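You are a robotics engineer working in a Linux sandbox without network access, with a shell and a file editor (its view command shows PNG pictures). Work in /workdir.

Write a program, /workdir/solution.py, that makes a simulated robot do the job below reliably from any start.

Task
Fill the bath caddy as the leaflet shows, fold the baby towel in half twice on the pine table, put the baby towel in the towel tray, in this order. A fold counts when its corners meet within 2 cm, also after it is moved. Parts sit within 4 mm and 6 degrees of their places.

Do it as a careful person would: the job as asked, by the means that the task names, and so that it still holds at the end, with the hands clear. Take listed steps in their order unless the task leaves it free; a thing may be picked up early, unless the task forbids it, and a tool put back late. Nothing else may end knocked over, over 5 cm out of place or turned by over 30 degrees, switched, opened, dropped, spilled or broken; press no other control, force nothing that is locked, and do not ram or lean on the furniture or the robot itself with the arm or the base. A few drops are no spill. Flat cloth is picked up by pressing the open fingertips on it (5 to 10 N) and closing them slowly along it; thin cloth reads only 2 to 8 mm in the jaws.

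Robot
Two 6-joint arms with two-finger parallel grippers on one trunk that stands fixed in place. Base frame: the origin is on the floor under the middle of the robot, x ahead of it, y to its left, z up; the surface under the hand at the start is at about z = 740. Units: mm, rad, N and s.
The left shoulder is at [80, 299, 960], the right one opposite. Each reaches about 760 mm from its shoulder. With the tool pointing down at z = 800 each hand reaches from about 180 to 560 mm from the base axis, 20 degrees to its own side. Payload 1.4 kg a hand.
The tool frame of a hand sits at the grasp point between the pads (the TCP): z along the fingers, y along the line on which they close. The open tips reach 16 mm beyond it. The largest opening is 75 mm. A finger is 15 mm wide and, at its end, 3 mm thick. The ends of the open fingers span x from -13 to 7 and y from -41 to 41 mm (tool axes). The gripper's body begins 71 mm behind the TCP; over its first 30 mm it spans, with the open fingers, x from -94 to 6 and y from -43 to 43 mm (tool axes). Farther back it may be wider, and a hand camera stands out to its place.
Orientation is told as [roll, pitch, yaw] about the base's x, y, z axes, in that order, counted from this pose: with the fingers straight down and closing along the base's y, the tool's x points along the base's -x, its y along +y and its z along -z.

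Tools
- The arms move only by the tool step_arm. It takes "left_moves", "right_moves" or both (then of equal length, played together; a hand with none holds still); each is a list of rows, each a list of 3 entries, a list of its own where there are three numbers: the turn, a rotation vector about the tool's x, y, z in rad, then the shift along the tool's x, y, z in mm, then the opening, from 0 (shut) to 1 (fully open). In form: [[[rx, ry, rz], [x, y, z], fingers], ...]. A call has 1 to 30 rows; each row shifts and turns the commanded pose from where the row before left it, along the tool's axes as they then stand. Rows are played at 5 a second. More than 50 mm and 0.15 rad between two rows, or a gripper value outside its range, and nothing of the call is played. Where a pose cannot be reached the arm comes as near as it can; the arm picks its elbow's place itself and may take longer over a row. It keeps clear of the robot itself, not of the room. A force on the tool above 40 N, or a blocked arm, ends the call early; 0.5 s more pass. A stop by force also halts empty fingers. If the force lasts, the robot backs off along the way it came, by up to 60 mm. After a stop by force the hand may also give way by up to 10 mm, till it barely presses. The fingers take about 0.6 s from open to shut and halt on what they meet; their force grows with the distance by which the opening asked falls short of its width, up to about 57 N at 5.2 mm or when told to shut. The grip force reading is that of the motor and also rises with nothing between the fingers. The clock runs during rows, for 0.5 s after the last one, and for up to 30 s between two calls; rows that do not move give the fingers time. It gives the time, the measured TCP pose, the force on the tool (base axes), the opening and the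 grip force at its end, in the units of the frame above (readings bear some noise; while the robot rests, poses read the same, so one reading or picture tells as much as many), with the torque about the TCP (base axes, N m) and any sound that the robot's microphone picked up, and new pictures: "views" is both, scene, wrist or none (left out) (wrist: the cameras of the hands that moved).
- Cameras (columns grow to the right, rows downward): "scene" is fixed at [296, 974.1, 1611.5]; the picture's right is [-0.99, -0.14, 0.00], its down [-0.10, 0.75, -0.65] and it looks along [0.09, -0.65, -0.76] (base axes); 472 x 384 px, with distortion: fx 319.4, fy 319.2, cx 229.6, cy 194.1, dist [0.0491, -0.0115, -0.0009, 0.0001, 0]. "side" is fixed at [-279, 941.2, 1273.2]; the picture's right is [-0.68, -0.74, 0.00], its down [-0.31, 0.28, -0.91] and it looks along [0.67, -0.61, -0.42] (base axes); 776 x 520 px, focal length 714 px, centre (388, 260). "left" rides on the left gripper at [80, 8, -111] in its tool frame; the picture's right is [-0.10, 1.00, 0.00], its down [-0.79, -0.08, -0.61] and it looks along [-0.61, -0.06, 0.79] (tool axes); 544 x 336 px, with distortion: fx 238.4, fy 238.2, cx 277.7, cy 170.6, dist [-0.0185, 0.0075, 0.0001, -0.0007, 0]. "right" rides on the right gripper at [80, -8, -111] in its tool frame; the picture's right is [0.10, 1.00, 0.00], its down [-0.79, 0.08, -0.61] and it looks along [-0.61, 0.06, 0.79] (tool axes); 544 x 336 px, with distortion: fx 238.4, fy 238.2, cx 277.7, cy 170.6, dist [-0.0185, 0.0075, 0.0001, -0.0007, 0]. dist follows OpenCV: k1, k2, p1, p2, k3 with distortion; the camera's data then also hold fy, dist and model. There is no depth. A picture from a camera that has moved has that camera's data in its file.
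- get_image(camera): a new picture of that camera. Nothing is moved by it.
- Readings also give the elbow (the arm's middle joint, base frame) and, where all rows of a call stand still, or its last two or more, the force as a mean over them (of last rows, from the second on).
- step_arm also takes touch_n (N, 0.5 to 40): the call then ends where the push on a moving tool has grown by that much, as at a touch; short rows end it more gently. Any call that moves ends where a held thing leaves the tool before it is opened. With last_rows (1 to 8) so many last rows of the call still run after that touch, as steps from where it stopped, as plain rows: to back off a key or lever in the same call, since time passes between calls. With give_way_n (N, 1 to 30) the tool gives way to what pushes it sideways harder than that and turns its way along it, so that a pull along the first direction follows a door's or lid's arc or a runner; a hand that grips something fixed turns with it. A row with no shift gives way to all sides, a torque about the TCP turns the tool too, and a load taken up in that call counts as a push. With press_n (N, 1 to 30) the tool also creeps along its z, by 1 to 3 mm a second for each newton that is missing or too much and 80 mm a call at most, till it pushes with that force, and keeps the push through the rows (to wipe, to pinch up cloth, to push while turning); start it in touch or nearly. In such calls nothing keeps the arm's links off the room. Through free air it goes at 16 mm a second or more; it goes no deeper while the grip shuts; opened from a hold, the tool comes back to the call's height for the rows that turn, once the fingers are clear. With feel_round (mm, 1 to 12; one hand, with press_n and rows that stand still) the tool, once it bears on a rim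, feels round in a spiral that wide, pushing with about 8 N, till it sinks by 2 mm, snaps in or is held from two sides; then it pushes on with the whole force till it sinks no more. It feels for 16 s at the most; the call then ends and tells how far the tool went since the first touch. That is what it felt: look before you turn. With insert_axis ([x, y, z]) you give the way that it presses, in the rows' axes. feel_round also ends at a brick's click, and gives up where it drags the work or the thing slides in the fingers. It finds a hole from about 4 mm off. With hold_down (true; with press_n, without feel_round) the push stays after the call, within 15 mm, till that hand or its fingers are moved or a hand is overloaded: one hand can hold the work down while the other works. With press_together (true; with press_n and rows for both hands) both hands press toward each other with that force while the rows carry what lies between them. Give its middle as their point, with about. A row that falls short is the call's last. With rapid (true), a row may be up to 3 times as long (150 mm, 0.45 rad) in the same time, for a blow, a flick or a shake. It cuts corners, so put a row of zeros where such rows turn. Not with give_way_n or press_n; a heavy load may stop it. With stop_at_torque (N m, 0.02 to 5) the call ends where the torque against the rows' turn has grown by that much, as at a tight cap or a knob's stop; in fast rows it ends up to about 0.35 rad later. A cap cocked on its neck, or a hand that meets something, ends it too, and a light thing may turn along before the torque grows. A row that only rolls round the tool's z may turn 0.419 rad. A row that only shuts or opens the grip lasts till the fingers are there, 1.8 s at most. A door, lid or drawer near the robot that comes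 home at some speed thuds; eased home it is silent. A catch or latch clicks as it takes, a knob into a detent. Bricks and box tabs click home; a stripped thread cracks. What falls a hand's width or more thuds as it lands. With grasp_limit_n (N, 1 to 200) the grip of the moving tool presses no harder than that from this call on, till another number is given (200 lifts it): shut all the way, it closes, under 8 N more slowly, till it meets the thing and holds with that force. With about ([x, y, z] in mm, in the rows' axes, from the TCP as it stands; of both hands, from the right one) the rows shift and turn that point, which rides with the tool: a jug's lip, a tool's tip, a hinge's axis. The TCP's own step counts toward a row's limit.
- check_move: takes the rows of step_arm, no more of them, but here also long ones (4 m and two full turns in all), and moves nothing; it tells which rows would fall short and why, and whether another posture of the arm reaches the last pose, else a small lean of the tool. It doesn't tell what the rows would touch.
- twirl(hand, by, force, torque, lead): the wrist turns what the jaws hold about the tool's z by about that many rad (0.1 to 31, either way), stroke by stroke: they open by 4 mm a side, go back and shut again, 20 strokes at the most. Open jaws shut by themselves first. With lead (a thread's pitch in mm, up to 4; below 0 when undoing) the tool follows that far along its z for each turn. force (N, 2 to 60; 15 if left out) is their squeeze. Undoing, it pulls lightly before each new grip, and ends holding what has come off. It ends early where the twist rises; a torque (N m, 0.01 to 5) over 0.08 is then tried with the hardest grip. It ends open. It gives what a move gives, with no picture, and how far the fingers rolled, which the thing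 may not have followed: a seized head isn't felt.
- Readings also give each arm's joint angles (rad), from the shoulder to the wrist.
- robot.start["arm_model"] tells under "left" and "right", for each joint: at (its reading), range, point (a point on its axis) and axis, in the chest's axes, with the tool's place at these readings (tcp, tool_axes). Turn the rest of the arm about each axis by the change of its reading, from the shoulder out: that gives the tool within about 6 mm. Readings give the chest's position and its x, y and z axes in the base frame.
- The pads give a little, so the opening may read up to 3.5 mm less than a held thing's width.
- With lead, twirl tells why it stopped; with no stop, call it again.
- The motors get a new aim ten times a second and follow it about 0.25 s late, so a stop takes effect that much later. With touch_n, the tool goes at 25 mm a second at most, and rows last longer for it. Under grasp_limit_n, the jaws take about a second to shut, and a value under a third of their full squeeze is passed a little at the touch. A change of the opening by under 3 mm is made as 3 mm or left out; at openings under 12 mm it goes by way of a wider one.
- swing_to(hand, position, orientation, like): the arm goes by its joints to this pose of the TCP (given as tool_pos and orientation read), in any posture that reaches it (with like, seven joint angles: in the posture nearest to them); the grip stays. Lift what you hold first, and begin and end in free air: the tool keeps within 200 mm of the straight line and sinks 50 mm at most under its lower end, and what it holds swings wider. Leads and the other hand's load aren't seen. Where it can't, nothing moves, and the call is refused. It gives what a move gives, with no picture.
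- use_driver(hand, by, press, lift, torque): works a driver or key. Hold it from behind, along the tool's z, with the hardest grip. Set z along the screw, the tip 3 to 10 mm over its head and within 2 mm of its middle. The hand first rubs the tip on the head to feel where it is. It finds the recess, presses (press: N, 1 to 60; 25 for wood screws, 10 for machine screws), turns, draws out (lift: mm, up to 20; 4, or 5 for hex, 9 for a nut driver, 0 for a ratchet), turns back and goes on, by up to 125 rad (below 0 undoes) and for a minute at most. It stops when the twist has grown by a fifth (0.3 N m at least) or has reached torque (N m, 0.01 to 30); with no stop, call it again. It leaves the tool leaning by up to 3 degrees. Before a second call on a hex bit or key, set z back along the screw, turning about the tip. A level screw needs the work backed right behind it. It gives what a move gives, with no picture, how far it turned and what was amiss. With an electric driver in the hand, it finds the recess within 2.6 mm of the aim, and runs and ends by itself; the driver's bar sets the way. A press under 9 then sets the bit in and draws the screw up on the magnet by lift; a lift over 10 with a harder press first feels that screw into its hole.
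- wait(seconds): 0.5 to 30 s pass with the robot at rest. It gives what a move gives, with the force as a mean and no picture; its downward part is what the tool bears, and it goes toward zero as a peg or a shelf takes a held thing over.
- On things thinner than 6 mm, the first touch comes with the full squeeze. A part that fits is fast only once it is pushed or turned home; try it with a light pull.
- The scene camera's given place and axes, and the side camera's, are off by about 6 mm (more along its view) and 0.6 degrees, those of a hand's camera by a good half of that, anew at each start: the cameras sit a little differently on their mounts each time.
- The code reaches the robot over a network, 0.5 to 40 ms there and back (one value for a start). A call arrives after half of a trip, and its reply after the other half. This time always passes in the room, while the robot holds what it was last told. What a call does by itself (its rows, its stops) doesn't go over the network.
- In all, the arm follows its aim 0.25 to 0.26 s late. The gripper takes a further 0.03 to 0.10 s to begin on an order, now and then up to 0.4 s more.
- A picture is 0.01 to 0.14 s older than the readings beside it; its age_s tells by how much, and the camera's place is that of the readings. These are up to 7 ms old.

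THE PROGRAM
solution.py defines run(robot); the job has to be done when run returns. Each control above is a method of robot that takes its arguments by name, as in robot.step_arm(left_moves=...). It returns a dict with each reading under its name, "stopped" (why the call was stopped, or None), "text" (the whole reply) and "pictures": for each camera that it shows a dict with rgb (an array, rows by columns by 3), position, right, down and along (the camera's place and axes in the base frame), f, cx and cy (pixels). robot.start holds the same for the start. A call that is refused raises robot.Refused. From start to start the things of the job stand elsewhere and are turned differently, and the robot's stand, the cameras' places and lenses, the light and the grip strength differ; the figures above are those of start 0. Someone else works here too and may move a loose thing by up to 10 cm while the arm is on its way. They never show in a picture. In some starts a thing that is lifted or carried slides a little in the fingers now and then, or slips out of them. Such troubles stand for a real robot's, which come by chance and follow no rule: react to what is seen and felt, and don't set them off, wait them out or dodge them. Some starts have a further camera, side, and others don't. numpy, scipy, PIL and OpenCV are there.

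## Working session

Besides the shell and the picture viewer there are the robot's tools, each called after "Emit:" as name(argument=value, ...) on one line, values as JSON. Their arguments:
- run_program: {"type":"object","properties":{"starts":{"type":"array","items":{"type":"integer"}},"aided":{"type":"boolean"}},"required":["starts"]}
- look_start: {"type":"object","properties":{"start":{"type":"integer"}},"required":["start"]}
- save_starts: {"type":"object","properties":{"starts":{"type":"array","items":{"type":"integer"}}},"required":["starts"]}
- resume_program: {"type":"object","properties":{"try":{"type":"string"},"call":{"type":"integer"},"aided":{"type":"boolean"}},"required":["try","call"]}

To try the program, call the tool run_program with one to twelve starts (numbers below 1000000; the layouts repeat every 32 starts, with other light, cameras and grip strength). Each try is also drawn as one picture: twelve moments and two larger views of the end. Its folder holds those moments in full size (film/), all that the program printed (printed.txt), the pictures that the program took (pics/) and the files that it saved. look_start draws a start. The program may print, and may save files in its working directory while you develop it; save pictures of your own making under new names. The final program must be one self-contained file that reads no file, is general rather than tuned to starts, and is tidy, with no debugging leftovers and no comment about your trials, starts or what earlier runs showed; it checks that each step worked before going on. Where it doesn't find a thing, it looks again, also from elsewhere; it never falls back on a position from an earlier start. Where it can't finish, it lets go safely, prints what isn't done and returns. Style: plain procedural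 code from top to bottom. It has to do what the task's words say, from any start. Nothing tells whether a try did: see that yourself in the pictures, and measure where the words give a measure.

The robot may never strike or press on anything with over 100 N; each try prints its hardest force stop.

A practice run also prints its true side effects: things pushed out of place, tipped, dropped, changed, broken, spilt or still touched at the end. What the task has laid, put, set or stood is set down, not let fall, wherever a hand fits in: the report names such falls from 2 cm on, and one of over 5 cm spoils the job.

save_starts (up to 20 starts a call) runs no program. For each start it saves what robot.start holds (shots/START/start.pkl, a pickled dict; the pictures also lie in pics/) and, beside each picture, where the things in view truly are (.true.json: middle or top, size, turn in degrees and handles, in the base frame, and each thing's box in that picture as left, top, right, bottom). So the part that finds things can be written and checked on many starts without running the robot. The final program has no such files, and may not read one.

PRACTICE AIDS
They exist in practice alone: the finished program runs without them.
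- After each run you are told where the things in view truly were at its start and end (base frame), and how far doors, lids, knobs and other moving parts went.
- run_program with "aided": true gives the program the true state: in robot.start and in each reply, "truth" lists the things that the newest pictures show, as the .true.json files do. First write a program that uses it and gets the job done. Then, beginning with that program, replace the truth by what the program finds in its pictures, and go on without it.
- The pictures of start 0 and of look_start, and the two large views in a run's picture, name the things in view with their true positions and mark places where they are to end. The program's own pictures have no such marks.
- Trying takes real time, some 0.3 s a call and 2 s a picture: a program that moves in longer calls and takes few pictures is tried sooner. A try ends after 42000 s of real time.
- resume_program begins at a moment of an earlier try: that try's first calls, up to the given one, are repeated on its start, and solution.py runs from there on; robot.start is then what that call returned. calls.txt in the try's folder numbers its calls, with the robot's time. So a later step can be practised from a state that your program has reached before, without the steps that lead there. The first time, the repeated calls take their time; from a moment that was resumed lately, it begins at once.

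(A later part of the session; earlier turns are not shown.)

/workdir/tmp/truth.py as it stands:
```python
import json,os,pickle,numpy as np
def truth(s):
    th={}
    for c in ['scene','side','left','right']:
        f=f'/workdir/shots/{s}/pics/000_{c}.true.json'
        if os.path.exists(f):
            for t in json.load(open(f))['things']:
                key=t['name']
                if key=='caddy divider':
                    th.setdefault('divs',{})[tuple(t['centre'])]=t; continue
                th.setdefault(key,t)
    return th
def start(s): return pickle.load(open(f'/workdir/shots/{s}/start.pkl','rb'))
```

View /workdir/tmp/a.png

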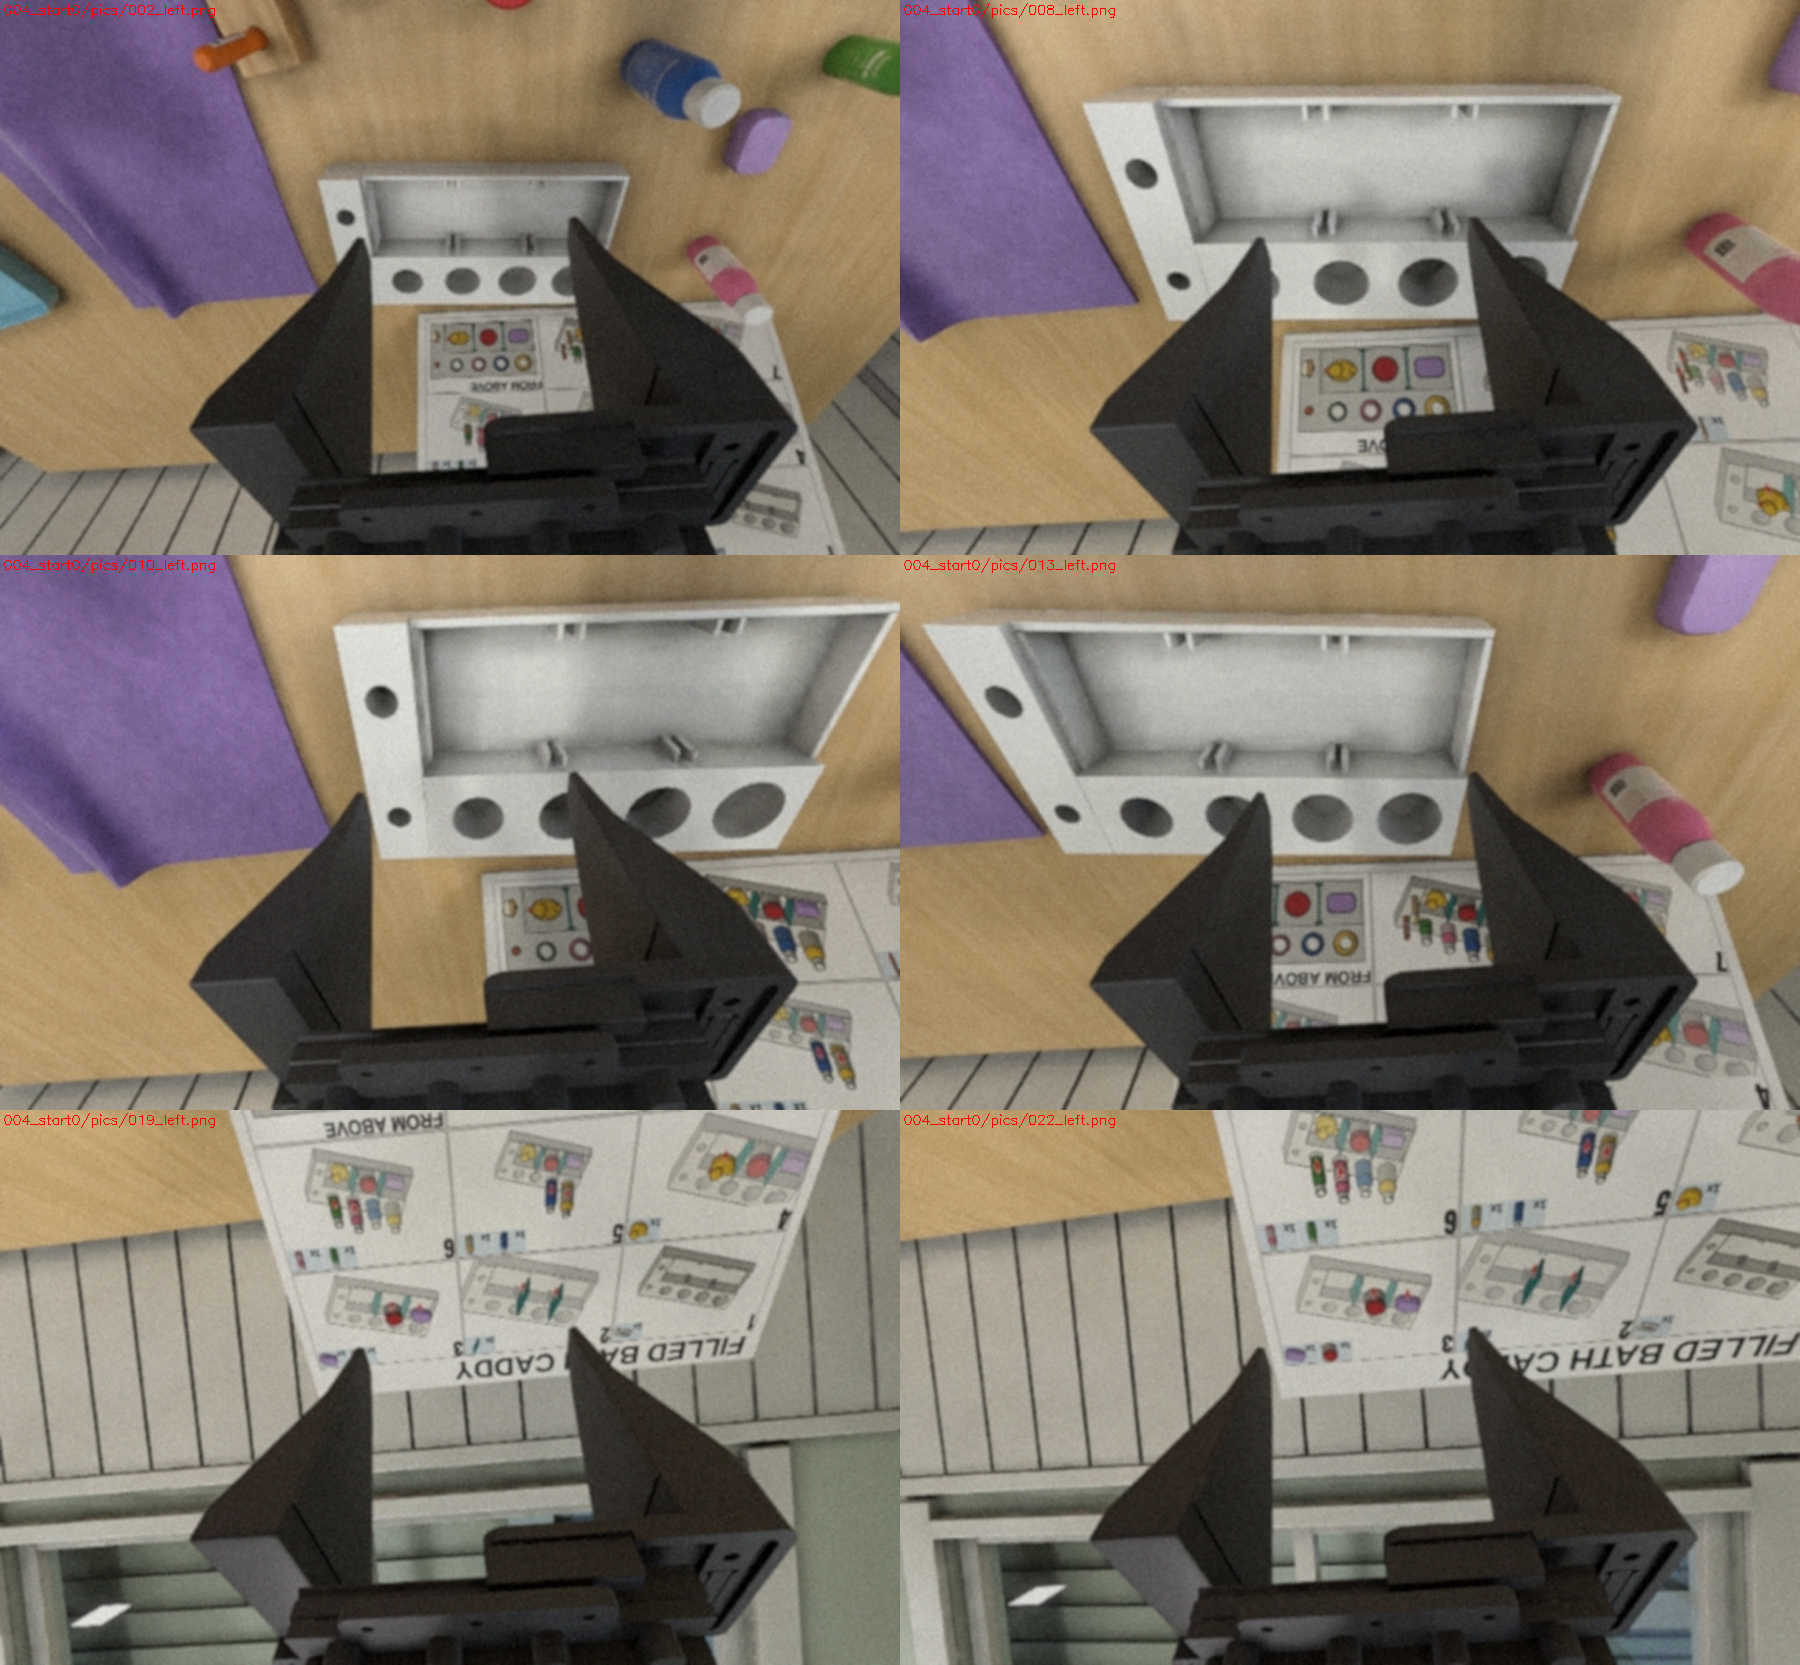

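```bash
cd /workdir; cat > tmp/k0.py <<'E'
import sys; sys.path.insert(0,'/workdir/tmp')
from truth import *
from scipy.spatial.transform import Rotation as Rot
np.set_printoptions(precision=3,suppress=True,linewidth=200)
for s in (0,5):
  st=start(s)
  for h in ('left','right'):
    m=st['arm_model'][h]
    P=np.array(m['point']);A=np.array(m['axis']);at=np.array(m['at']);T=np.array(m['tcp']);X=np.array(m['tool_axes']).T
    z=at*0; z[5]=np.pi/2
    for j in range(7):
        if j==2: continue
        R=Rot.from_rotvec(A[j]/np.linalg.norm(A[j])*(z[j]-at[j])).as_matrix()
        for k in range(j+1,7):
            P[k]=P[j]+R@(P[k]-P[j]);A[k]=R@A[k]
        T=P[j]+R@(T-P[j]);X=R@X
    print(h,P.round(1).tolist(),A.round(2).tolist(),T,X.round(3).tolist(),m['range'] if s==0 else '')
E
python3 tmp/k0.py
```

```text
left [[60.0, 300.0, -40.9], [79.9, 300.0, -0.0], [79.9, 300.0, -0.0], [80.0, 300.0, 264.0], [20.1, 300.0, 509.0], [-19.4, 300.0, 583.0], [20.1, 300.1, 618.3]] [[0.0, 0.0, -1.0], [0.0, 1.0, 0.0], [0.0, 0.0, 0.0], [0.0, 1.0, 0.0], [0.0, 1.0, 0.0], [-1.0, 0.0, 0.0], [-0.0, -0.0, -1.0]] [ 64.057 299.993 749.374] [[1.0, 0.0, 0.0], [-0.0, 1.0, 0.0], [-0.0, 0.0, 1.0]] [[-2.58309, 3.01942], [-1.53589, 2.05949], [0.0, 0.0], [0.03491, 3.05433], [-1.53589, 1.53589], [0.03491, 3.10669], [-2.05949, 2.05949]]
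right [[60.0, -300.0, -40.9], [80.0, -300.0, 0.0], [80.0, -300.0, 0.0], [80.0, -299.9, 264.0], [20.0, -300.0, 509.0], [-19.5, -300.0, 583.0], [19.9, -300.0, 618.2]] [[0.0, 0.0, 1.0], [-0.0, 1.0, 0.0], [0.0, 0.0, 0.0], [-0.0, 1.0, -0.0], [-0.0, 1.0, 0.0], [1.0, 0.0, 0.0], [-0.0, 0.0, 1.0]] [  63.93  -300.04   749.257] [[1.0, -0.0, -0.0], [0.0, 1.0, 0.0], [0.0, -0.0, 1.0]] [[-2.58309, 3.01942], [-1.53589, 2.05949], [0.0, 0.0], [0.03491, 3.05433], [-1.53589, 1.53589], [0.03491, 3.10669], [-2.05949, 2.05949]]
left [[60.0, 300.0, -40.9], [80.1, 300.0, 0.0], [80.1, 300.0, 0.0], [80.0, 300.0, 264.0], [20.1, 300.0, 509.0], [-19.4, 299.9, 583.0], [20.1, 300.0, 618.3]] [[0.0, 0.0, -1.0], [0.0, 1.0, 0.0], [0.0, 0.0, 0.0], [0.0, 1.0, 0.0], [0.0, 1.0, -0.0], [-1.0, -0.0, 0.0], [-0.0, 0.0, -1.0]] [ 64.078 299.96  749.273] [[1.0, 0.0, 0.0], [-0.0, 1.0, -0.0], [-0.0, 0.0, 1.0]] 
right [[60.0, -300.0, -40.9], [80.0, -299.9, 0.0], [80.0, -299.9, 0.0], [80.0, -300.0, 264.0], [20.0, -300.0, 509.0], [-19.4, -300.0, 583.0], [20.0, -300.0, 618.4]] [[0.0, 0.0, 1.0], [0.0, 1.0, 0.0], [0.0, 0.0, 0.0], [0.0, 1.0, -0.0], [0.0, 1.0, -0.0], [1.0, -0.0, 0.0], [-0.0, -0.0, 1.0]] [  64.091 -300.021  749.364] [[1.0, 0.0, -0.0], [-0.0, 1.0, -0.0], [0.0, 0.0, 1.0]] 
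```

```bash
cd /workdir; mkdir -p dev; cat > dev/kin.py <<'E'
import numpy as np
from scipy.spatial.transform import Rotation as Rot
R0=np.diag([-1.,1,-1])
SIDE={'left':1,'right':-1}
LO=np.array([-2.5,-1.53589,0.03491,-1.53589,-1.53589,-2.05949]);HI=np.array([2.5,2.05949,3.05433,1.53589,1.53589,2.05949])
def rx(a): c,s=np.cos(a),np.sin(a); return np.array([[1,0,0],[0,c,-s],[0,s,c]])
def ry(a): c,s=np.cos(a),np.sin(a); return np.array([[c,0,s],[0,1,0],[-s,0,c]])
def rz(a): c,s=np.cos(a),np.sin(a); return np.array([[c,-s,0],[s,c,0],[0,0,1]])
TCP=np.array([44.,0,166.3])
def joints(r,h):
    q=r[h+'_joint angles']; s=-SIDE[h]
    return np.array([s*q[0],q[1],q[3],q[4],s*(q[5]-np.pi/2),s*q[6]])
def fk(q,h,full=False):
    p0=np.array([60.,300*SIDE[h],960]); A=rz(q[0]); p1=p0+A@[20,0,0]
    B=A@ry(q[1]); p2=p1+B@[0,0,264]; C=B@ry(q[2]); p3=p2+C@[-60,0,245]
    D=C@ry(q[3]); p4=p3+D@[0,0,74]; R=D@rx(q[4])@rz(q[5])
    if full: return p4+R@TCP,R,[p0,p1,p2,p3,p4,p4],[A[:,2],A[:,1],A[:,1],A[:,1],D[:,0],R[:,2]]
    return p4+R@TCP,R
def ik(p,R,h):
    w=p-R@TCP-[60.,300*SIDE[h],960]
    q0=np.arctan2(w[1],w[0]); M=rz(-q0)@R
    s=np.arctan2(M[0,2],M[2,2])%(2*np.pi); N=ry(-s)@M
    q4=np.arctan2(-N[1,2],N[2,2]); q5=np.arctan2(-N[0,1],N[0,0])
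    u=np.hypot(w[0],w[1])-20-74*np.sin(s); v=w[2]-74*np.cos(s)
    L=np.hypot(60,245); c=(u*u+v*v-264**2-L*L)/(2*264*L)
    if abs(c)>1: return None
    e=np.arccos(c); q1=np.arctan2(u,v)-np.arctan2(L*np.sin(e),264+L*np.cos(e)); q2=e+np.arctan2(60,245)
    return np.array([q0,q1,q2,s-q1-q2,q4,q5])
def margin(q): return -1 if q is None else min((q-LO).min(),(HI-q).min())
def pose(r,h): return np.array(r[h+'_tool_pos'],float), Rot.from_euler('xyz',r[h+'_orientation']).as_matrix()@R0
def ori(yaw,pitch=0,roll=0): return rz(yaw)@ry(-pitch)@rx(roll)@R0
def rows(p,R,p2,R2,g,step=40):
    rv=Rot.from_matrix(R.T@R2).as_rotvec()
    n=int(max(1,np.ceil(np.linalg.norm(p2-p)/step),np.ceil(np.linalg.norm(rv)/0.13)))
    out=[]
    for k in range(n):
        Rk=R@Rot.from_rotvec(rv*k/n).as_matrix()
        out.append([list(rv/n),list(Rk.T@(p2-p)/n),g])
    return out
E
cat > solution.py <<'E'
import sys; sys.path.insert(0,'/workdir/dev')
from kin import *
import pickle,time
np.set_printoptions(precision=1,suppress=True,linewidth=200)
LOG=[]
def run(robot):
    r=robot.start
    h='left'
    p,R=pose(r,h)
    print(fk(joints(r,h),h),p,R,ik(p,R,h)*1000,joints(r,h)*1000)
    def go(p2,R2,g=1,views='none',step=40,still=0):
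        nonlocal p,R
        p2=np.array(p2,float)
        rr=rows(p,R,p2,R2,g,step)
        r=robot.step_arm(left_moves=rr+[[[0,0,0],[0,0,0],g]]*still,views=views)
        p,R=p2,R2
        pm,Rm=pose(r,h)
        print('cmd',p2,'err',(pm-p2),'qcmd',ik(p2,R2,h)*1000,'qerr',(ik(pm,Rm,h)-ik(p2,R2,h))*1000,r['stopped'],r['left_force'],r['t'])
        LOG.append((p2,R2,r))
        return r
    go(p,R);go(p,R)
    c=np.array([420,350,930.]);O=ori(0,0.2)
    go(c,O);go(c,O);go(c,O,still=5)
    for ax in np.eye(3):
        for d in [2,4,6,8,10,14,18,22,18,14,10,6,2,0]: go(c+d*ax,O)
    for k in range(3):
        for d in [.01,.02,.04,.06,.08,.06,.04,.02,0]: go(c,O@Rot.from_rotvec(np.eye(3)[k]*d).as_matrix())
    for d in [(100,0,0),(0,0,0),(0,100,0),(0,0,0),(0,0,80),(0,0,0)]: go(c+d,O)
    pickle.dump(LOG,open('log.pkl','wb'))
E
```

```text
(no output)
```

Emit:
run_program(starts=[0])

```text
start 0: the program ran to its end; ended at 61 s after 80 calls; force stops 0; side effects: none; picture: runs/005_start0/film.png
truly, at the start (base frame, mm): bath caddy middle [535.0, 350.0, 760.0], turned -96.0 degrees; bath foam bottle middle [329.0, 742.0, 802.0], turned -82.0 degrees; shampoo bottle middle [398.0, 497.0, 799.0], turned 45.0 degrees; body milk bottle middle [586.0, 595.0, 794.0], turned -105.0 degrees; massage oil bottle middle [407.0, 654.0, 789.0], turned -15.0 degrees; caddy divider middle [275.0, 595.0, 769.0], turned -67.0 degrees; caddy divider middle [296.0, 547.0, 769.0], turned -67.0 degrees; baby soap middle [467.0, 604.0, 752.0], turned -3.0 degrees; cream jar middle [325.0, 388.0, 763.0], turned 55.0 degrees; little duck middle [311.0, 294.0, 764.0], turned -144.0 degrees; baby hairbrush middle [286.0, 206.0, 805.0], turned -85.0 degrees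; bath thermometer middle [348.0, 215.0, 797.0], turned -85.0 degrees; baby towel middle [433.0, 47.0, 745.0], its own corners [[263.0, 175.0, 743.0], [266.0, -84.0, 743.0], [602.0, -59.0, 743.0], [602.0, 167.0, 743.0]], 95% lying open; pine table top [595.0, 200.0, 740.0], turned -90.0 degrees; towel tray top [487.0, -239.0, 744.0], turned -77.0 degrees; brush block middle [317.0, 212.0, 756.0], turned -85.0 degrees
truly, at the end (base frame, mm): bath caddy middle [535.0, 350.0, 760.0], turned -96.0 degrees; bath foam bottle middle [329.0, 742.0, 802.0], turned -82.0 degrees; shampoo bottle middle [398.0, 497.0, 799.0], turned 45.0 degrees; body milk bottle middle [586.0, 595.0, 794.0], turned -105.0 degrees; massage oil bottle middle [407.0, 654.0, 789.0], turned -15.0 degrees; caddy divider middle [275.0, 595.0, 769.0], turned -67.0 degrees; caddy divider middle [296.0, 547.0, 769.0], turned -67.0 degrees; baby soap middle [467.0, 604.0, 752.0], turned -3.0 degrees; cream jar middle [325.0, 388.0, 763.0], turned 55.0 degrees; little duck middle [311.0, 294.0, 764.0], turned -144.0 degrees; baby hairbrush middle [286.0, 206.0, 805.0], turned -85.0 degrees; bath thermometer middle [348.0, 215.0, 797.0], turned -85.0 degrees; baby towel middle [433.0, 47.0, 745.0], its own corners [[263.0, 175.0, 743.0], [266.0, -84.0, 743.0], [602.0, -59.0, 743.0], [602.0, 167.0, 743.0]], 95% lying open; pine table top [595.0, 200.0, 740.0], turned -90.0 degrees; towel tray top [487.0, -239.0, 744.0], turned -77.0 degrees; brush block middle [317.0, 212.0, 756.0], turned -85.0 degrees
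 996.1   26.6  131.6] qerr [  2.2  30.2 -19.8  29.3   9.1  15. ] None [8.9, 2.4, 1.5] 48.3
cmd [420. 350. 930.] err [-1.4 -0.2 -5.5] qcmd [ 133.1  343.5 1603.9  995.9   26.4  140.5] qerr [  3.9  29.2 -18.1  22.8  10.3   6.5] None [9.5, 2.4, 1.4] 49.0
cmd [420. 350. 930.] err [-2.  -0.4 -5.9] qcmd [ 132.   343.2 1604.2  995.8   26.1  149.4] qerr [  4.6  28.2 -15.1  21.9  10.7  -0.8] None [9.3, 1.7, 1.9] 49.7
cmd [420. 350. 930.] err [-1.2 -1.9 -5.9] qcmd [ 129.6  342.7 1605.   995.5   25.7  167.1] qerr [  1.7  28.9 -16.1  20.    9.7 -16.8] None [9.3, 2.3, 2.2] 50.4
cmd [420. 350. 930.] err [-1.  -1.3 -5.8] qcmd [ 127.3  342.1 1605.9  995.2   25.2  184.8] qerr [  3.7  28.3 -15.8  18.4  10.1 -19.1] None [9.3, 3.4, 1.7] 51.1
cmd [420. 350. 930.] err [-0.6 -0.3 -5.7] qcmd [ 125.   341.4 1606.8  994.9   24.8  202.5] qerr [  7.   30.7 -19.5  20.1  11.6 -19.2] None [9.3, 2.6, 2.1] 51.9
cmd [420. 350. 930.] err [-1.1 -0.5 -6. ] qcmd [ 127.3  342.1 1605.9  995.2   25.2  184.8] qerr [  4.5  26.3 -12.3  15.2  11.5  -1.7] None [9.3, 1.4, 1.4] 52.6
cmd [420. 350. 930.] err [-1.1 -0.4 -6. ] qcmd [ 129.6  342.7 1605.   995.5   25.7  167.1] qerr [  2.3  27.6 -14.   17.5  10.5  15.3] None [7.1, 2.5, 1.7] 53.3
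cmd [420. 350. 930.] err [-1.2 -1.  -6. ] qcmd [ 132.   343.2 1604.2  995.8   26.1  149.4] qerr [ -0.1  26.7 -12.7  16.9   9.4  17.2] None [3.9, 0.7, -1.1] 54.1
cmd [420. 350. 930.] err [-1.4 -0.9 -6. ] qcmd [ 134.3  343.7 1603.5  996.1   26.6  131.6] qerr [  1.   26.1 -11.8  16.7  10.7  16.5] None [5.1, 0.6, -0.3] 54.8
cmd [520. 350. 930.] err [7.5 2.7 5.7] qcmd [ 106.   789.7  908.5 1244.5   21.   103.9] qerr [  7.7 -23.1  19.6 -46.1  14.6  16. ] None [-14.3, -0.5, -3.4] 55.9
cmd [420. 350. 930.] err [-1.9 -5.3 -2.9] qcmd [ 134.3  343.7 1603.5  996.1   26.6  131.6] qerr [ -7.9  36.6 -38.4  49.4   9.8 -11.6] None [8.9, 1.5, 0.8] 57.0
cmd [420. 450. 930.] err [0.4 3.5 1.4] qcmd [ 385.1  448.7 1455.3 1052.    74.7  378.1] qerr [  0.3 -12.2  13.2 -21.8 -24.9 -28.6] None [-9.5, -4.6, -3.8] 58.1
cmd [420. 350. 930.] err [-1.9 -1.9 -4.3] qcmd [ 134.3  343.7 1603.5  996.1   26.6  131.6] qerr [  3.1  26.5 -19.2  28.2  24.9  32.5] None [9.0, 1.8, 2.6] 59.2
cmd [ 420.  350. 1010.] err [ 11.4  -0.8 -11.1] qcmd [ 134.3  351.7 1274.1 1317.5   26.6  131.6] qerr [  0.4  16.   23.3 -61.9  18.3  13.4] None [-0.5, -0.2, -3.3] 60.1
cmd [420. 350. 930.] err [-11.   -3.9  -2.5] qcmd [ 134.3  343.7 1603.5  996.1   26.6  131.6] qerr [ 0.3 10.  -3.1 49.4 18.5 13.5] None [4.9, 1.2, 2.0] 61.1
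```

```bash
cd /workdir; d=$(ls -d runs/* | tail -1); cat $d/printed.txt | sed 's/  */ /g; s/None//'
```

```text
(array([279.3, 285.1, 986.3]), array([[-1., 0., 0.],
 [ 0., 1., 0.],
 [-0., 0., -1.]])) [279.2 285.2 986.2] [[-1. 0. 0.]
 [ 0. 1. 0.]
 [-0. 0. -1.]] [ -69.5 -42.4 1840.6 1332.6 -19.7 -64.5] [ -70. -42. 1840. 1333. -19.2 -63. ]
cmd [279.2 285.2 986.2] err [0.1 0.2 0. ] qcmd [ -69.5 -42.4 1840.6 1332.6 -19.7 -64.5] qerr [ 0.8 0.3 -0.3 -0. 0. 0.8]  [-0.2, 0.7, -0.3] 0.8
cmd [279.2 285.2 986.2] err [0.1 0.2 0. ] qcmd [ -69.5 -42.4 1840.6 1332.6 -19.7 -64.5] qerr [ 0.8 0.3 -0.3 -0. 0. 0.8]  [0.4, -1.0, 0.3] 1.5
cmd [420. 350. 930.] err [-13. -1.8 -1.1] qcmd [ 134.3 343.7 1603.5 996.1 26.6 131.6] qerr [ -9.6 -16.1 26.4 25.1 -25.4 -20.5]  [-7.7, -2.3, -2.8] 3.0
cmd [420. 350. 930.] err [-11.3 -2. -0.9] qcmd [ 134.3 343.7 1603.5 996.1 26.6 131.6] qerr [-10.2 -16.4 25.9 19.1 -22.5 -14.3]  [-8.0, -2.0, -1.8] 3.7
cmd [420. 350. 930.] err [-11.2 -2. -0.9] qcmd [ 134.3 343.7 1603.5 996.1 26.6 131.6] qerr [-10.2 -16. 25.4 19.2 -22.5 -14.3]  [-8.1, -2.0, -2.5] 5.4
cmd [422. 350. 930.] err [-9.4 -1.4 0.9] qcmd [ 133.6 351.4 1593.2 998.8 26.5 130.9] qerr [ -9.6 -18.5 21.5 16.4 -23.3 -13.8]  [-8.7, -1.7, -2.6] 6.1
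cmd [424. 350. 930.] err [-10.3 -1.1 0.9] qcmd [ 132.9 359. 1582.8 1001.6 26.3 130.3] qerr [ -7.8 -23.5 28.5 12.6 -21.9 -13.2]  [-10.1, -2.0, -2.6] 6.8
cmd [426. 350. 930.] err [-9.1 -0.9 1.5] qcmd [ 132.2 366.6 1572.3 1004.4 26.2 129.6] qerr [ -7.4 -23.9 26.7 9.8 -21.1 -11.9]  [-8.9, -2.2, -2.4] 7.5
cmd [428. 350. 930.] err [-7.4 -0.5 1.6] qcmd [ 131.5 374.3 1561.7 1007.3 26. 128.9] qerr [ -6.7 -21. 22.6 7.1 -20.5 -11.3]  [-10.0, -2.5, -2.7] 8.2
cmd [430. 350. 930.] err [-7. -0.2 2. ] qcmd [ 130.8 382. 1551. 1010.3 25.9 128.2] qerr [ -6.7 -22.6 23.4 4.7 -22.1 -11.4]  [-10.4, -1.6, -3.5] 9.0
cmd [434. 350. 930.] err [-6. 0.4 2.2] qcmd [ 129.5 397.5 1529.3 1016.5 25.6 126.9] qerr [ -5.2 -23.3 24. -0.2 -21.2 -9.9]  [-8.8, -1.8, -2.4] 9.7
cmd [438. 350. 930.] err [-4.2 1.1 1.7] qcmd [ 128.1 413.1 1507.2 1022.9 25.4 125.6] qerr [ -3.7 -20.6 22.6 -6.4 -20.3 -8.6]  [-10.5, -2.5, -3.0] 10.4
cmd [442. 350. 930.] err [-2.8 1.6 2.1] qcmd [ 126.8 428.8 1484.8 1029.6 25.1 124.3] qerr [ -3.3 -23. 25. -14.5 -21.1 -7.4]  [-10.0, -1.5, -4.4] 11.1
cmd [438. 350. 930.] err [1.3 1.8 2.4] qcmd [ 128.1 413.1 1507.2 1022.9 25.4 125.6] qerr [ -3.2 -7.7 1.8 -7.5 -19.2 -8.3]  [-4.5, -1.9, -1.8] 11.8
cmd [434. 350. 930.] err [5.2 1.8 2.5] qcmd [ 129.5 397.5 1529.3 1016.5 25.6 126.9] qerr [ -4.5 7.5 -20. -0.8 -19.4 -9.6]  [2.8, -0.1, 2.1] 12.5
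cmd [430. 350. 930.] err [ 4.7 1.3 -1.8] qcmd [ 130.8 382. 1551. 1010.3 25.9 128.2] qerr [ -5.7 23.4 -25.6 5.9 -19.7 -10.4]  [7.9, 0.1, 1.7] 13.2
cmd [426. 350. 930.] err [ 2.3 0.4 -7. ] qcmd [ 132.2 366.6 1572.3 1004.4 26.2 129.6] qerr [ -7.1 36.5 -22.9 11.3 -19.5 -11.3]  [9.4, 1.0, 1.8] 13.9
cmd [422. 350. 930.] err [ 1.2 -0.2 -5.5] qcmd [ 133.6 351.4 1593.2 998.8 26.5 130.9] qerr [ -8.5 32.9 -23.3 17.2 -20. -12.7]  [9.1, -1.2, 1.9] 14.7
cmd [420. 350. 930.] err [ 1.2 -0.6 -5.9] qcmd [ 134.3 343.7 1603.5 996.1 26.6 131.6] qerr [ -9.7 35.7 -25.4 19.4 -20.9 -15.7]  [10.8, 0.3, 2.7] 15.4
cmd [420. 352. 930.] err [ 0.7 -0.6 -5.4] qcmd [ 139.6 344.8 1602.1 996.6 27.6 136.8] qerr [ -9.6 32.5 -22.9 19.1 -20.9 -15.6]  [9.7, 0.5, 1.0] 16.1
cmd [420. 354. 930.] err [ 0.4 -0.4 -5.7] qcmd [ 144.9 346. 1600.5 997.2 28.7 142. ] qerr [ -8.1 31.8 -20.8 17.8 -18.8 -14.2]  [8.1, -0.4, 1.6] 16.8
cmd [420. 356. 930.] err [ 0.4 -0.9 -5.6] qcmd [ 150.2 347.1 1598.9 997.7 29.7 147.2] qerr [ -9.5 31.3 -20.6 18. -19.2 -15.5]  [7.5, 0.2, 1.4] 17.5
cmd [420. 358. 930.] err [ 0.1 -0.9 -5.6] qcmd [ 155.5 348.3 1597.3 998.3 30.8 152.4] qerr [ -9.4 30.1 -19. 17.4 -19.7 -17.3]  [7.8, -1.0, 1.4] 18.2
cmd [420. 360. 930.] err [-0.2 -1. -5.6] qcmd [ 160.7 349.6 1595.5 999. 31.8 157.6] qerr [ -9.6 28.8 -17.2 16.8 -19.9 -17.5]  [7.8, -0.6, 0.9] 18.9
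cmd [420. 364. 930.] err [-0.7 -1. -5.6] qcmd [ 171.2 352.2 1591.9 1000.3 33.9 167.9] qerr [ -9.5 26.7 -14.3 15.9 -20.1 -17.3]  [5.9, -0.6, 1.3] 19.6
cmd [420. 368. 930.] err [-1.4 -0.6 -5.4] qcmd [ 181.7 355. 1588.1 1001.7 35.9 178.2] qerr [ -8.2 24. -11.4 15.5 -20.2 -16. ]  [6.2, 0.2, 0.8] 20.3
cmd [420. 372. 930.] err [-2.1 -0.8 -5.6] qcmd [ 192.2 358. 1584. 1003.2 37.9 188.4] qerr [ -8.5 21.2 -6.7 13.4 -20.7 -17.2]  [4.3, 0.2, 0.0] 21.1
cmd [420. 368. 930.] err [-2. 2.2 -5.7] qcmd [ 181.7 355. 1588.1 1001.7 35.9 178.2] qerr [ -0.8 23.8 -10. 14.4 -18.6 -6.7]  [6.6, 1.4, 0.7] 21.8
cmd [420. 364. 930.] err [-1.9 4.9 -5.7] qcmd [ 171.2 352.2 1591.9 1000.3 33.9 167.9] qerr [ 6.1 26.1 -13. 15.5 -16.5 4. ]  [4.9, 2.4, -0.1] 22.5
cmd [420. 360. 930.] err [-1.2 4.9 -5.7] qcmd [ 160.7 349.6 1595.5 999. 31.8 157.6] qerr [ 5.2 28.4 -16.2 16.5 -16. 10.9]  [8.1, 2.0, 1.6] 23.2
cmd [420. 356. 930.] err [-0.3 5. -5.6] qcmd [ 150.2 347.1 1598.9 997.7 29.7 147.2] qerr [ 6.4 32.2 -21.9 19.1 -12.2 14.1]  [9.2, 2.7, 0.8] 23.9
cmd [420. 352. 930.] err [ 0. 5. -5.9] qcmd [ 139.6 344.8 1602.1 996.6 27.6 136.8] qerr [ 6.8 33.6 -22.5 18.7 -10.5 16.4]  [9.7, 2.2, 2.6] 24.6
cmd [420. 350. 930.] err [-0.1 4.4 -6.2] qcmd [ 134.3 343.7 1603.5 996.1 26.6 131.6] qerr [ 6.3 34.2 -22.1 19. -8.9 13.8]  [9.9, 1.7, 1.7] 25.3
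cmd [420. 350. 932.] err [-0.2 4.3 -8.3] qcmd [ 134.3 342.7 1596.9 1003.7 26.6 131.6] qerr [ 6.1 35.8 -15.9 12.1 -9.5 11.7]  [7.2, 1.9, 0.8] 26.0
cmd [420. 350. 934.] err [ -0.2 4.3 -10.2] qcmd [ 134.3 341.8 1590.2 1011.3 26.6 131.6] qerr [ 6.1 36.7 -9.6 4.8 -9.5 11.7]  [6.1, 2.1, -0.6] 26.8
cmd [420. 350. 936.] err [ -0.2 4.3 -11.8] qcmd [ 134.3 340.8 1583.5 1019. 26.6 131.6] qerr [ 6.2 35.5 -1.5 -4. -9.1 11.8]  [4.2, 2.9, -1.6] 27.5
cmd [420. 350. 938.] err [ 0.2 4.5 -11.8] qcmd [ 134.3 340. 1576.7 1026.7 26.6 131.6] qerr [ 6. 32. 3.4 -10.6 -10.4 11.5]  [3.7, 1.1, -1.6] 28.2
cmd [420. 350. 940.] err [ 0.1 4.5 -13.8] qcmd [ 134.3 339.2 1569.8 1034.4 26.6 131.6] qerr [ 6.1 32.4 10.8 -18.4 -10.4 11.5]  [1.8, 2.0, -3.5] 28.9
cmd [420. 350. 944.] err [ -2.8 4. -15.7] qcmd [ 134.3 337.8 1555.7 1049.8 26.6 131.6] qerr [ 6.3 27.2 25.6 -21.8 -9.3 11.9]  [0.8, 1.3, -4.1] 29.6
cmd [420. 350. 948.] err [ -2.2 4.1 -16. ] qcmd [ 134.3 336.6 1541.4 1065.3 26.6 131.6] qerr [ 6.3 28.9 24.4 -22.3 -9.3 11.9]  [-0.4, 1.5, -4.3] 30.3
cmd [420. 350. 952.] err [ -1.3 4.4 -15.9] qcmd [ 134.3 335.7 1526.8 1080.9 26.6 131.6] qerr [ 6.9 30.7 21.4 -22.1 -9. 12.4]  [-0.9, 1.1, -4.7] 31.0
cmd [420. 350. 948.] err [ -2. 4.3 -11.9] qcmd [ 134.3 336.6 1541.4 1065.3 26.6 131.6] qerr [ 6.7 29.8 6.7 -3.6 -9.5 12.3]  [0.1, 1.4, -3.4] 31.7
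cmd [420. 350. 944.] err [-2. 4.3 -8.1] qcmd [ 134.3 337.8 1555.7 1049.8 26.6 131.6] qerr [ 6.7 28.7 -6.9 11.1 -9.5 12.3]  [5.8, 2.4, -0.9] 32.4
cmd [420. 350. 940.] err [-1.6 4.3 -4.4] qcmd [ 134.3 339.2 1569.8 1034.4 26.6 131.6] qerr [ 6.6 27.1 -19.5 23.3 -9.2 12.2]  [8.4, 2.6, 2.1] 33.1
cmd [420. 350. 936.] err [-2.6 4. -4.5] qcmd [ 134.3 340.8 1583.5 1019. 26.6 131.6] qerr [ 6.1 25.2 -16.4 24.2 -9.6 11.8]  [7.6, 3.1, 2.0] 33.9
cmd [420. 350. 932.] err [-1.7 4.3 -2.5] qcmd [ 134.3 342.7 1596.9 1003.7 26.6 131.6] qerr [ 6.9 23.2 -21.8 26.6 -8.7 12.4]  [8.5, 2.5, 2.0] 34.6
cmd [420. 350. 930.] err [-0.6 4.4 -1.6] qcmd [ 134.3 343.7 1603.5 996.1 26.6 131.6] qerr [ 6.1 23. -25.1 25.9 -10.3 11.6]  [7.7, 2.7, 2.7] 35.3
cmd [420. 350. 930.] err [-1.1 4.3 -2.9] qcmd [ 138.7 345. 1601.8 998. 37.4 136. ] qerr [ 2.4 21.6 -18. 20. -18.8 9.8]  [6.9, 1.2, 3.1] 36.0
cmd [420. 350. 930.] err [-0.8 3.8 -2.7] qcmd [ 143.1 346.4 1599.9 1000.1 48.1 140.4] qerr [ -1.1 19.9 -16.5 17.4 -24.5 4.4]  [4.2, 0.1, 1.3] 36.7
cmd [420. 350. 930.] err [-0.6 2. -2.8] qcmd [ 151.9 349.3 1596.1 1004.3 69.6 149.2] qerr [ -5.1 15.9 -10.9 11.6 -24.3 -2.7]  [5.7, 0.4, 0.9] 37.5
cmd [420. 350. 930.] err [-0.2 -0.1 -2.8] qcmd [ 160.6 352.5 1592.2 1008.8 91. 158.1] qerr [ -9.2 13.4 -7.7 7.5 -22.4 -10.7]  [5.0, -0.8, 0.6] 38.3
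cmd [420. 350. 930.] err [-0.3 0.6 -2.8] qcmd [ 169.3 356. 1588.1 1013.6 112.4 167. ] qerr [ -7.3 10.8 -4.4 3.8 -24. -16. ]  [-0.4, -1.5, -0.4] 39.0
cmd [420. 350. 930.] err [-0.1 -0.6 -2.6] qcmd [ 160.6 352.5 1592.2 1008.8 91. 158.1] qerr [-1. 12.8 -7.2 7.1 -0.1 -5.5]  [5.2, 0.4, 0.9] 39.8
cmd [420. 350. 930.] err [ 0.1 -1.3 -2.7] qcmd [ 151.9 349.3 1596.1 1004.3 69.6 149.2] qerr [ 4.4 17.8 -13.3 13.3 17.6 1. ]  [4.4, 1.3, -0.4] 40.5
cmd [420. 350. 930.] err [ 0.1 -1.2 -2.8] qcmd [ 143.1 346.4 1599.9 1000.1 48.1 140.4] qerr [ 6.1 19.6 -15.5 15.8 23.3 10.6]  [4.3, 1.7, 1.7] 41.2
cmd [420. 350. 930.] err [-0.2 -0.6 -3. ] qcmd [ 134.3 343.7 1603.5 996.1 26.6 131.6] qerr [ 8.3 22.7 -19.2 20.6 26.1 17.7]  [4.9, 2.3, 0.8] 41.9
cmd [420. 350. 930.] err [-0.3 -0.2 -3. ] qcmd [ 133.7 353. 1590.8 1009.4 25.2 131.3] qerr [ 8.7 12.8 -5.7 6.6 24.6 17.8]  [4.9, 2.3, 0.4] 42.6
cmd [420. 350. 930.] err [-0.3 -0.1 -2.8] qcmd [ 133.1 362.4 1578. 1022.8 23.8 130.9] qerr [ 8.6 5. 4.2 -3.8 23.6 17.4]  [-2.4, 1.5, -1.2] 43.3
cmd [420. 350. 930.] err [-0.3 -0.2 0.2] qcmd [ 131.9 381.1 1552.2 1049.6 21. 130.2] qerr [ 5.3 -13.8 18.1 -17. 16.8 16.7]  [-7.6, 0.4, -3.5] 44.0
cmd [420. 350. 930.] err [0.8 0.1 3.5] qcmd [ 130.7 400.1 1526.3 1076.4 18.2 129.4] qerr [ 6.5 -26.2 21.8 -24.1 19. 17.7]  [-9.5, -0.3, -3.3] 44.7
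cmd [420. 350. 930.] err [-0.1 0. 2.4] qcmd [ 129.6 419.3 1500.1 1103.2 15.5 128.6] qerr [ 7.4 -23.3 22.3 -21.2 20.5 16.9]  [-10.2, -0.3, -3.1] 45.5
cmd [420. 350. 930.] err [-0.9 -0.3 2.5] qcmd [ 130.7 400.1 1526.3 1076.4 18.2 129.4] qerr [ 5.2 -5.7 -2. 7.2 16.5 16. ]  [-1.1, 1.3, -0.2] 46.2
cmd [420. 350. 930.] err [-1.4 -0.3 1. ] qcmd [ 131.9 381.1 1552.2 1049.6 21. 130.2] qerr [ 5. 12.2 -20.6 27.9 15.9 16.3]  [6.1, 2.2, 2.7] 46.9
cmd [420. 350. 930.] err [-2.6 -0.4 -5.4] qcmd [ 133.1 362.4 1578. 1022.8 23.8 130.9] qerr [ 4. 29.5 -18.7 28.5 13.1 15.7]  [8.5, 2.6, 2.1] 47.6
cmd [420. 350. 930.] err [-2.5 -0.4 -5.4] qcmd [ 134.3 343.7 1603.5 996.1 26.6 131.6] qerr [ 2.2 30.2 -19.8 29.3 9.1 15. ]  [8.9, 2.4, 1.5] 48.3
cmd [420. 350. 930.] err [-1.4 -0.2 -5.5] qcmd [ 133.1 343.5 1603.9 995.9 26.4 140.5] qerr [ 3.9 29.2 -18.1 22.8 10.3 6.5]  [9.5, 2.4, 1.4] 49.0
cmd [420. 350. 930.] err [-2. -0.4 -5.9] qcmd [ 132. 343.2 1604.2 995.8 26.1 149.4] qerr [ 4.6 28.2 -15.1 21.9 10.7 -0.8]  [9.3, 1.7, 1.9] 49.7
cmd [420. 350. 930.] err [-1.2 -1.9 -5.9] qcmd [ 129.6 342.7 1605. 995.5 25.7 167.1] qerr [ 1.7 28.9 -16.1 20. 9.7 -16.8]  [9.3, 2.3, 2.2] 50.4
cmd [420. 350. 930.] err [-1. -1.3 -5.8] qcmd [ 127.3 342.1 1605.9 995.2 25.2 184.8] qerr [ 3.7 28.3 -15.8 18.4 10.1 -19.1]  [9.3, 3.4, 1.7] 51.1
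cmd [420. 350. 930.] err [-0.6 -0.3 -5.7] qcmd [ 125. 341.4 1606.8 994.9 24.8 202.5] qerr [ 7. 30.7 -19.5 20.1 11.6 -19.2]  [9.3, 2.6, 2.1] 51.9
cmd [420. 350. 930.] err [-1.1 -0.5 -6. ] qcmd [ 127.3 342.1 1605.9 995.2 25.2 184.8] qerr [ 4.5 26.3 -12.3 15.2 11.5 -1.7]  [9.3, 1.4, 1.4] 52.6
cmd [420. 350. 930.] err [-1.1 -0.4 -6. ] qcmd [ 129.6 342.7 1605. 995.5 25.7 167.1] qerr [ 2.3 27.6 -14. 17.5 10.5 15.3]  [7.1, 2.5, 1.7] 53.3
cmd [420. 350. 930.] err [-1.2 -1. -6. ] qcmd [ 132. 343.2 1604.2 995.8 26.1 149.4] qerr [ -0.1 26.7 -12.7 16.9 9.4 17.2]  [3.9, 0.7, -1.1] 54.1
cmd [420. 350. 930.] err [-1.4 -0.9 -6. ] qcmd [ 134.3 343.7 1603.5 996.1 26.6 131.6] qerr [ 1. 26.1 -11.8 16.7 10.7 16.5]  [5.1, 0.6, -0.3] 54.8
cmd [520. 350. 930.] err [7.5 2.7 5.7] qcmd [ 106. 789.7 908.5 1244.5 21. 103.9] qerr [ 7.7 -23.1 19.6 -46.1 14.6 16. ]  [-14.3, -0.5, -3.4] 55.9
cmd [420. 350. 930.] err [-1.9 -5.3 -2.9] qcmd [ 134.3 343.7 1603.5 996.1 26.6 131.6] qerr [ -7.9 36.6 -38.4 49.4 9.8 -11.6]  [8.9, 1.5, 0.8] 57.0
cmd [420. 450. 930.] err [0.4 3.5 1.4] qcmd [ 385.1 448.7 1455.3 1052. 74.7 378.1] qerr [ 0.3 -12.2 13.2 -21.8 -24.9 -28.6]  [-9.5, -4.6, -3.8] 58.1
cmd [420. 350. 930.] err [-1.9 -1.9 -4.3] qcmd [ 134.3 343.7 1603.5 996.1 26.6 131.6] qerr [ 3.1 26.5 -19.2 28.2 24.9 32.5]  [9.0, 1.8, 2.6] 59.2
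cmd [ 420. 350. 1010.] err [ 11.4 -0.8 -11.1] qcmd [ 134.3 351.7 1274.1 1317.5 26.6 131.6] qerr [ 0.4 16. 23.3 -61.9 18.3 13.4]  [-0.5, -0.2, -3.3] 60.1
cmd [420. 350. 930.] err [-11. -3.9 -2.5] qcmd [ 134.3 343.7 1603.5 996.1 26.6 131.6] qerr [ 0.3 10. -3.1 49.4 18.5 13.5]  [4.9, 1.2, 2.0] 61.1
```

```bash
cd /workdir; cat > dev/arm0.py <<'E'
from kin import *
BAND=np.array([8,28,23,23,22,17])*1e-3; BIAS=np.array([1.5,-5,0,0,0,0])*1e-3
class Arm:
    def __init__(s,robot,h):
        s.robot=robot;s.h=h;s.r=robot.start;s.p,s.R=pose(s.r,h);s.q=ik(s.p,s.R,h);s.qc=s.q.copy();s.g=1
    def play(s,qs,**kw):
        out=[]
        for q in qs:
            q=np.clip(q,LO+.003,HI-.003);p,R=fk(q,s.h)
            out+=rows(s.p,s.R,p,R,s.g,48);s.p,s.R,s.qc=p,R,q
        while out:
            last=len(out)<=30
            s.r=s.robot.step_arm(**{s.h+'_moves':out[:30]},**(kw if last else {}));out=out[30:]
            if s.r['stopped']: print('STOP',s.r['stopped'])
        s.q=ik(*pose(s.r,s.h),s.h)
        return s.r
    def go(s,p,R,n=2,**kw):
        p0,Ra=fk(s.q,s.h);rv=Rot.from_matrix(Ra.T@R).as_rotvec();p=np.array(p,float)
        N=int(max(1,np.ceil(np.linalg.norm(p-p0)/35),np.ceil(np.linalg.norm(rv)/.1)))
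        qs=[ik(p0+(p-p0)*k/N,Ra@Rot.from_rotvec(rv*k/N).as_matrix(),s.h) for k in range(1,N+1)]
        qs=[q for q in qs if q is not None]
        t=qs[-1]
        s.play(qs+[t],**(kw if n==0 else {}))
        for i in range(n):
            e=t-s.q
            s.play([t+BIAS+BAND*np.sign(e)*(abs(e)>.002)]*2,**(kw if i==n-1 else {}))
        return (t-s.q)*1000
E
cat > solution.py <<'E'
import sys; sys.path.insert(0,'/workdir/dev')
from arm0 import *
import pickle,time
np.set_printoptions(precision=1,suppress=True,linewidth=200)
def run(robot):
    a=Arm(robot,'left');LOG=[]
    T={t['name']:t for t in robot.start['truth']}
    c=np.array(T['bath caddy']['centre']);rng=np.random.default_rng(1)
    a.go([300,330,1000],ori(0,0.1),0)
    k=0
    while k<40:
        R=ori(rng.uniform(-1.3,1.3),0)
        R=ry(-rng.uniform(-0.15,.7))@rx(rng.uniform(-.3,.3))@R
        d=rng.uniform(210,380)
        look=R@np.array([-0.35,0,.94])
        cam=c+np.r_[rng.uniform(-30,30,2),20]-d*look
        p=cam-R@[80,8,-111]
        q=ik(p,R,'left')
        if margin(q)<.08 or p[2]<895 or p[0]>c[0]+40 or p[0]<200: continue
        e=a.go(p,R,k%2,views='wrist');k+=1
        LOG.append((a.qc,a.r))
        if k%2==0: print(e)
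    pickle.dump((robot.start,LOG),open('log.pkl','wb'))
E
```

```text
(no output)
```

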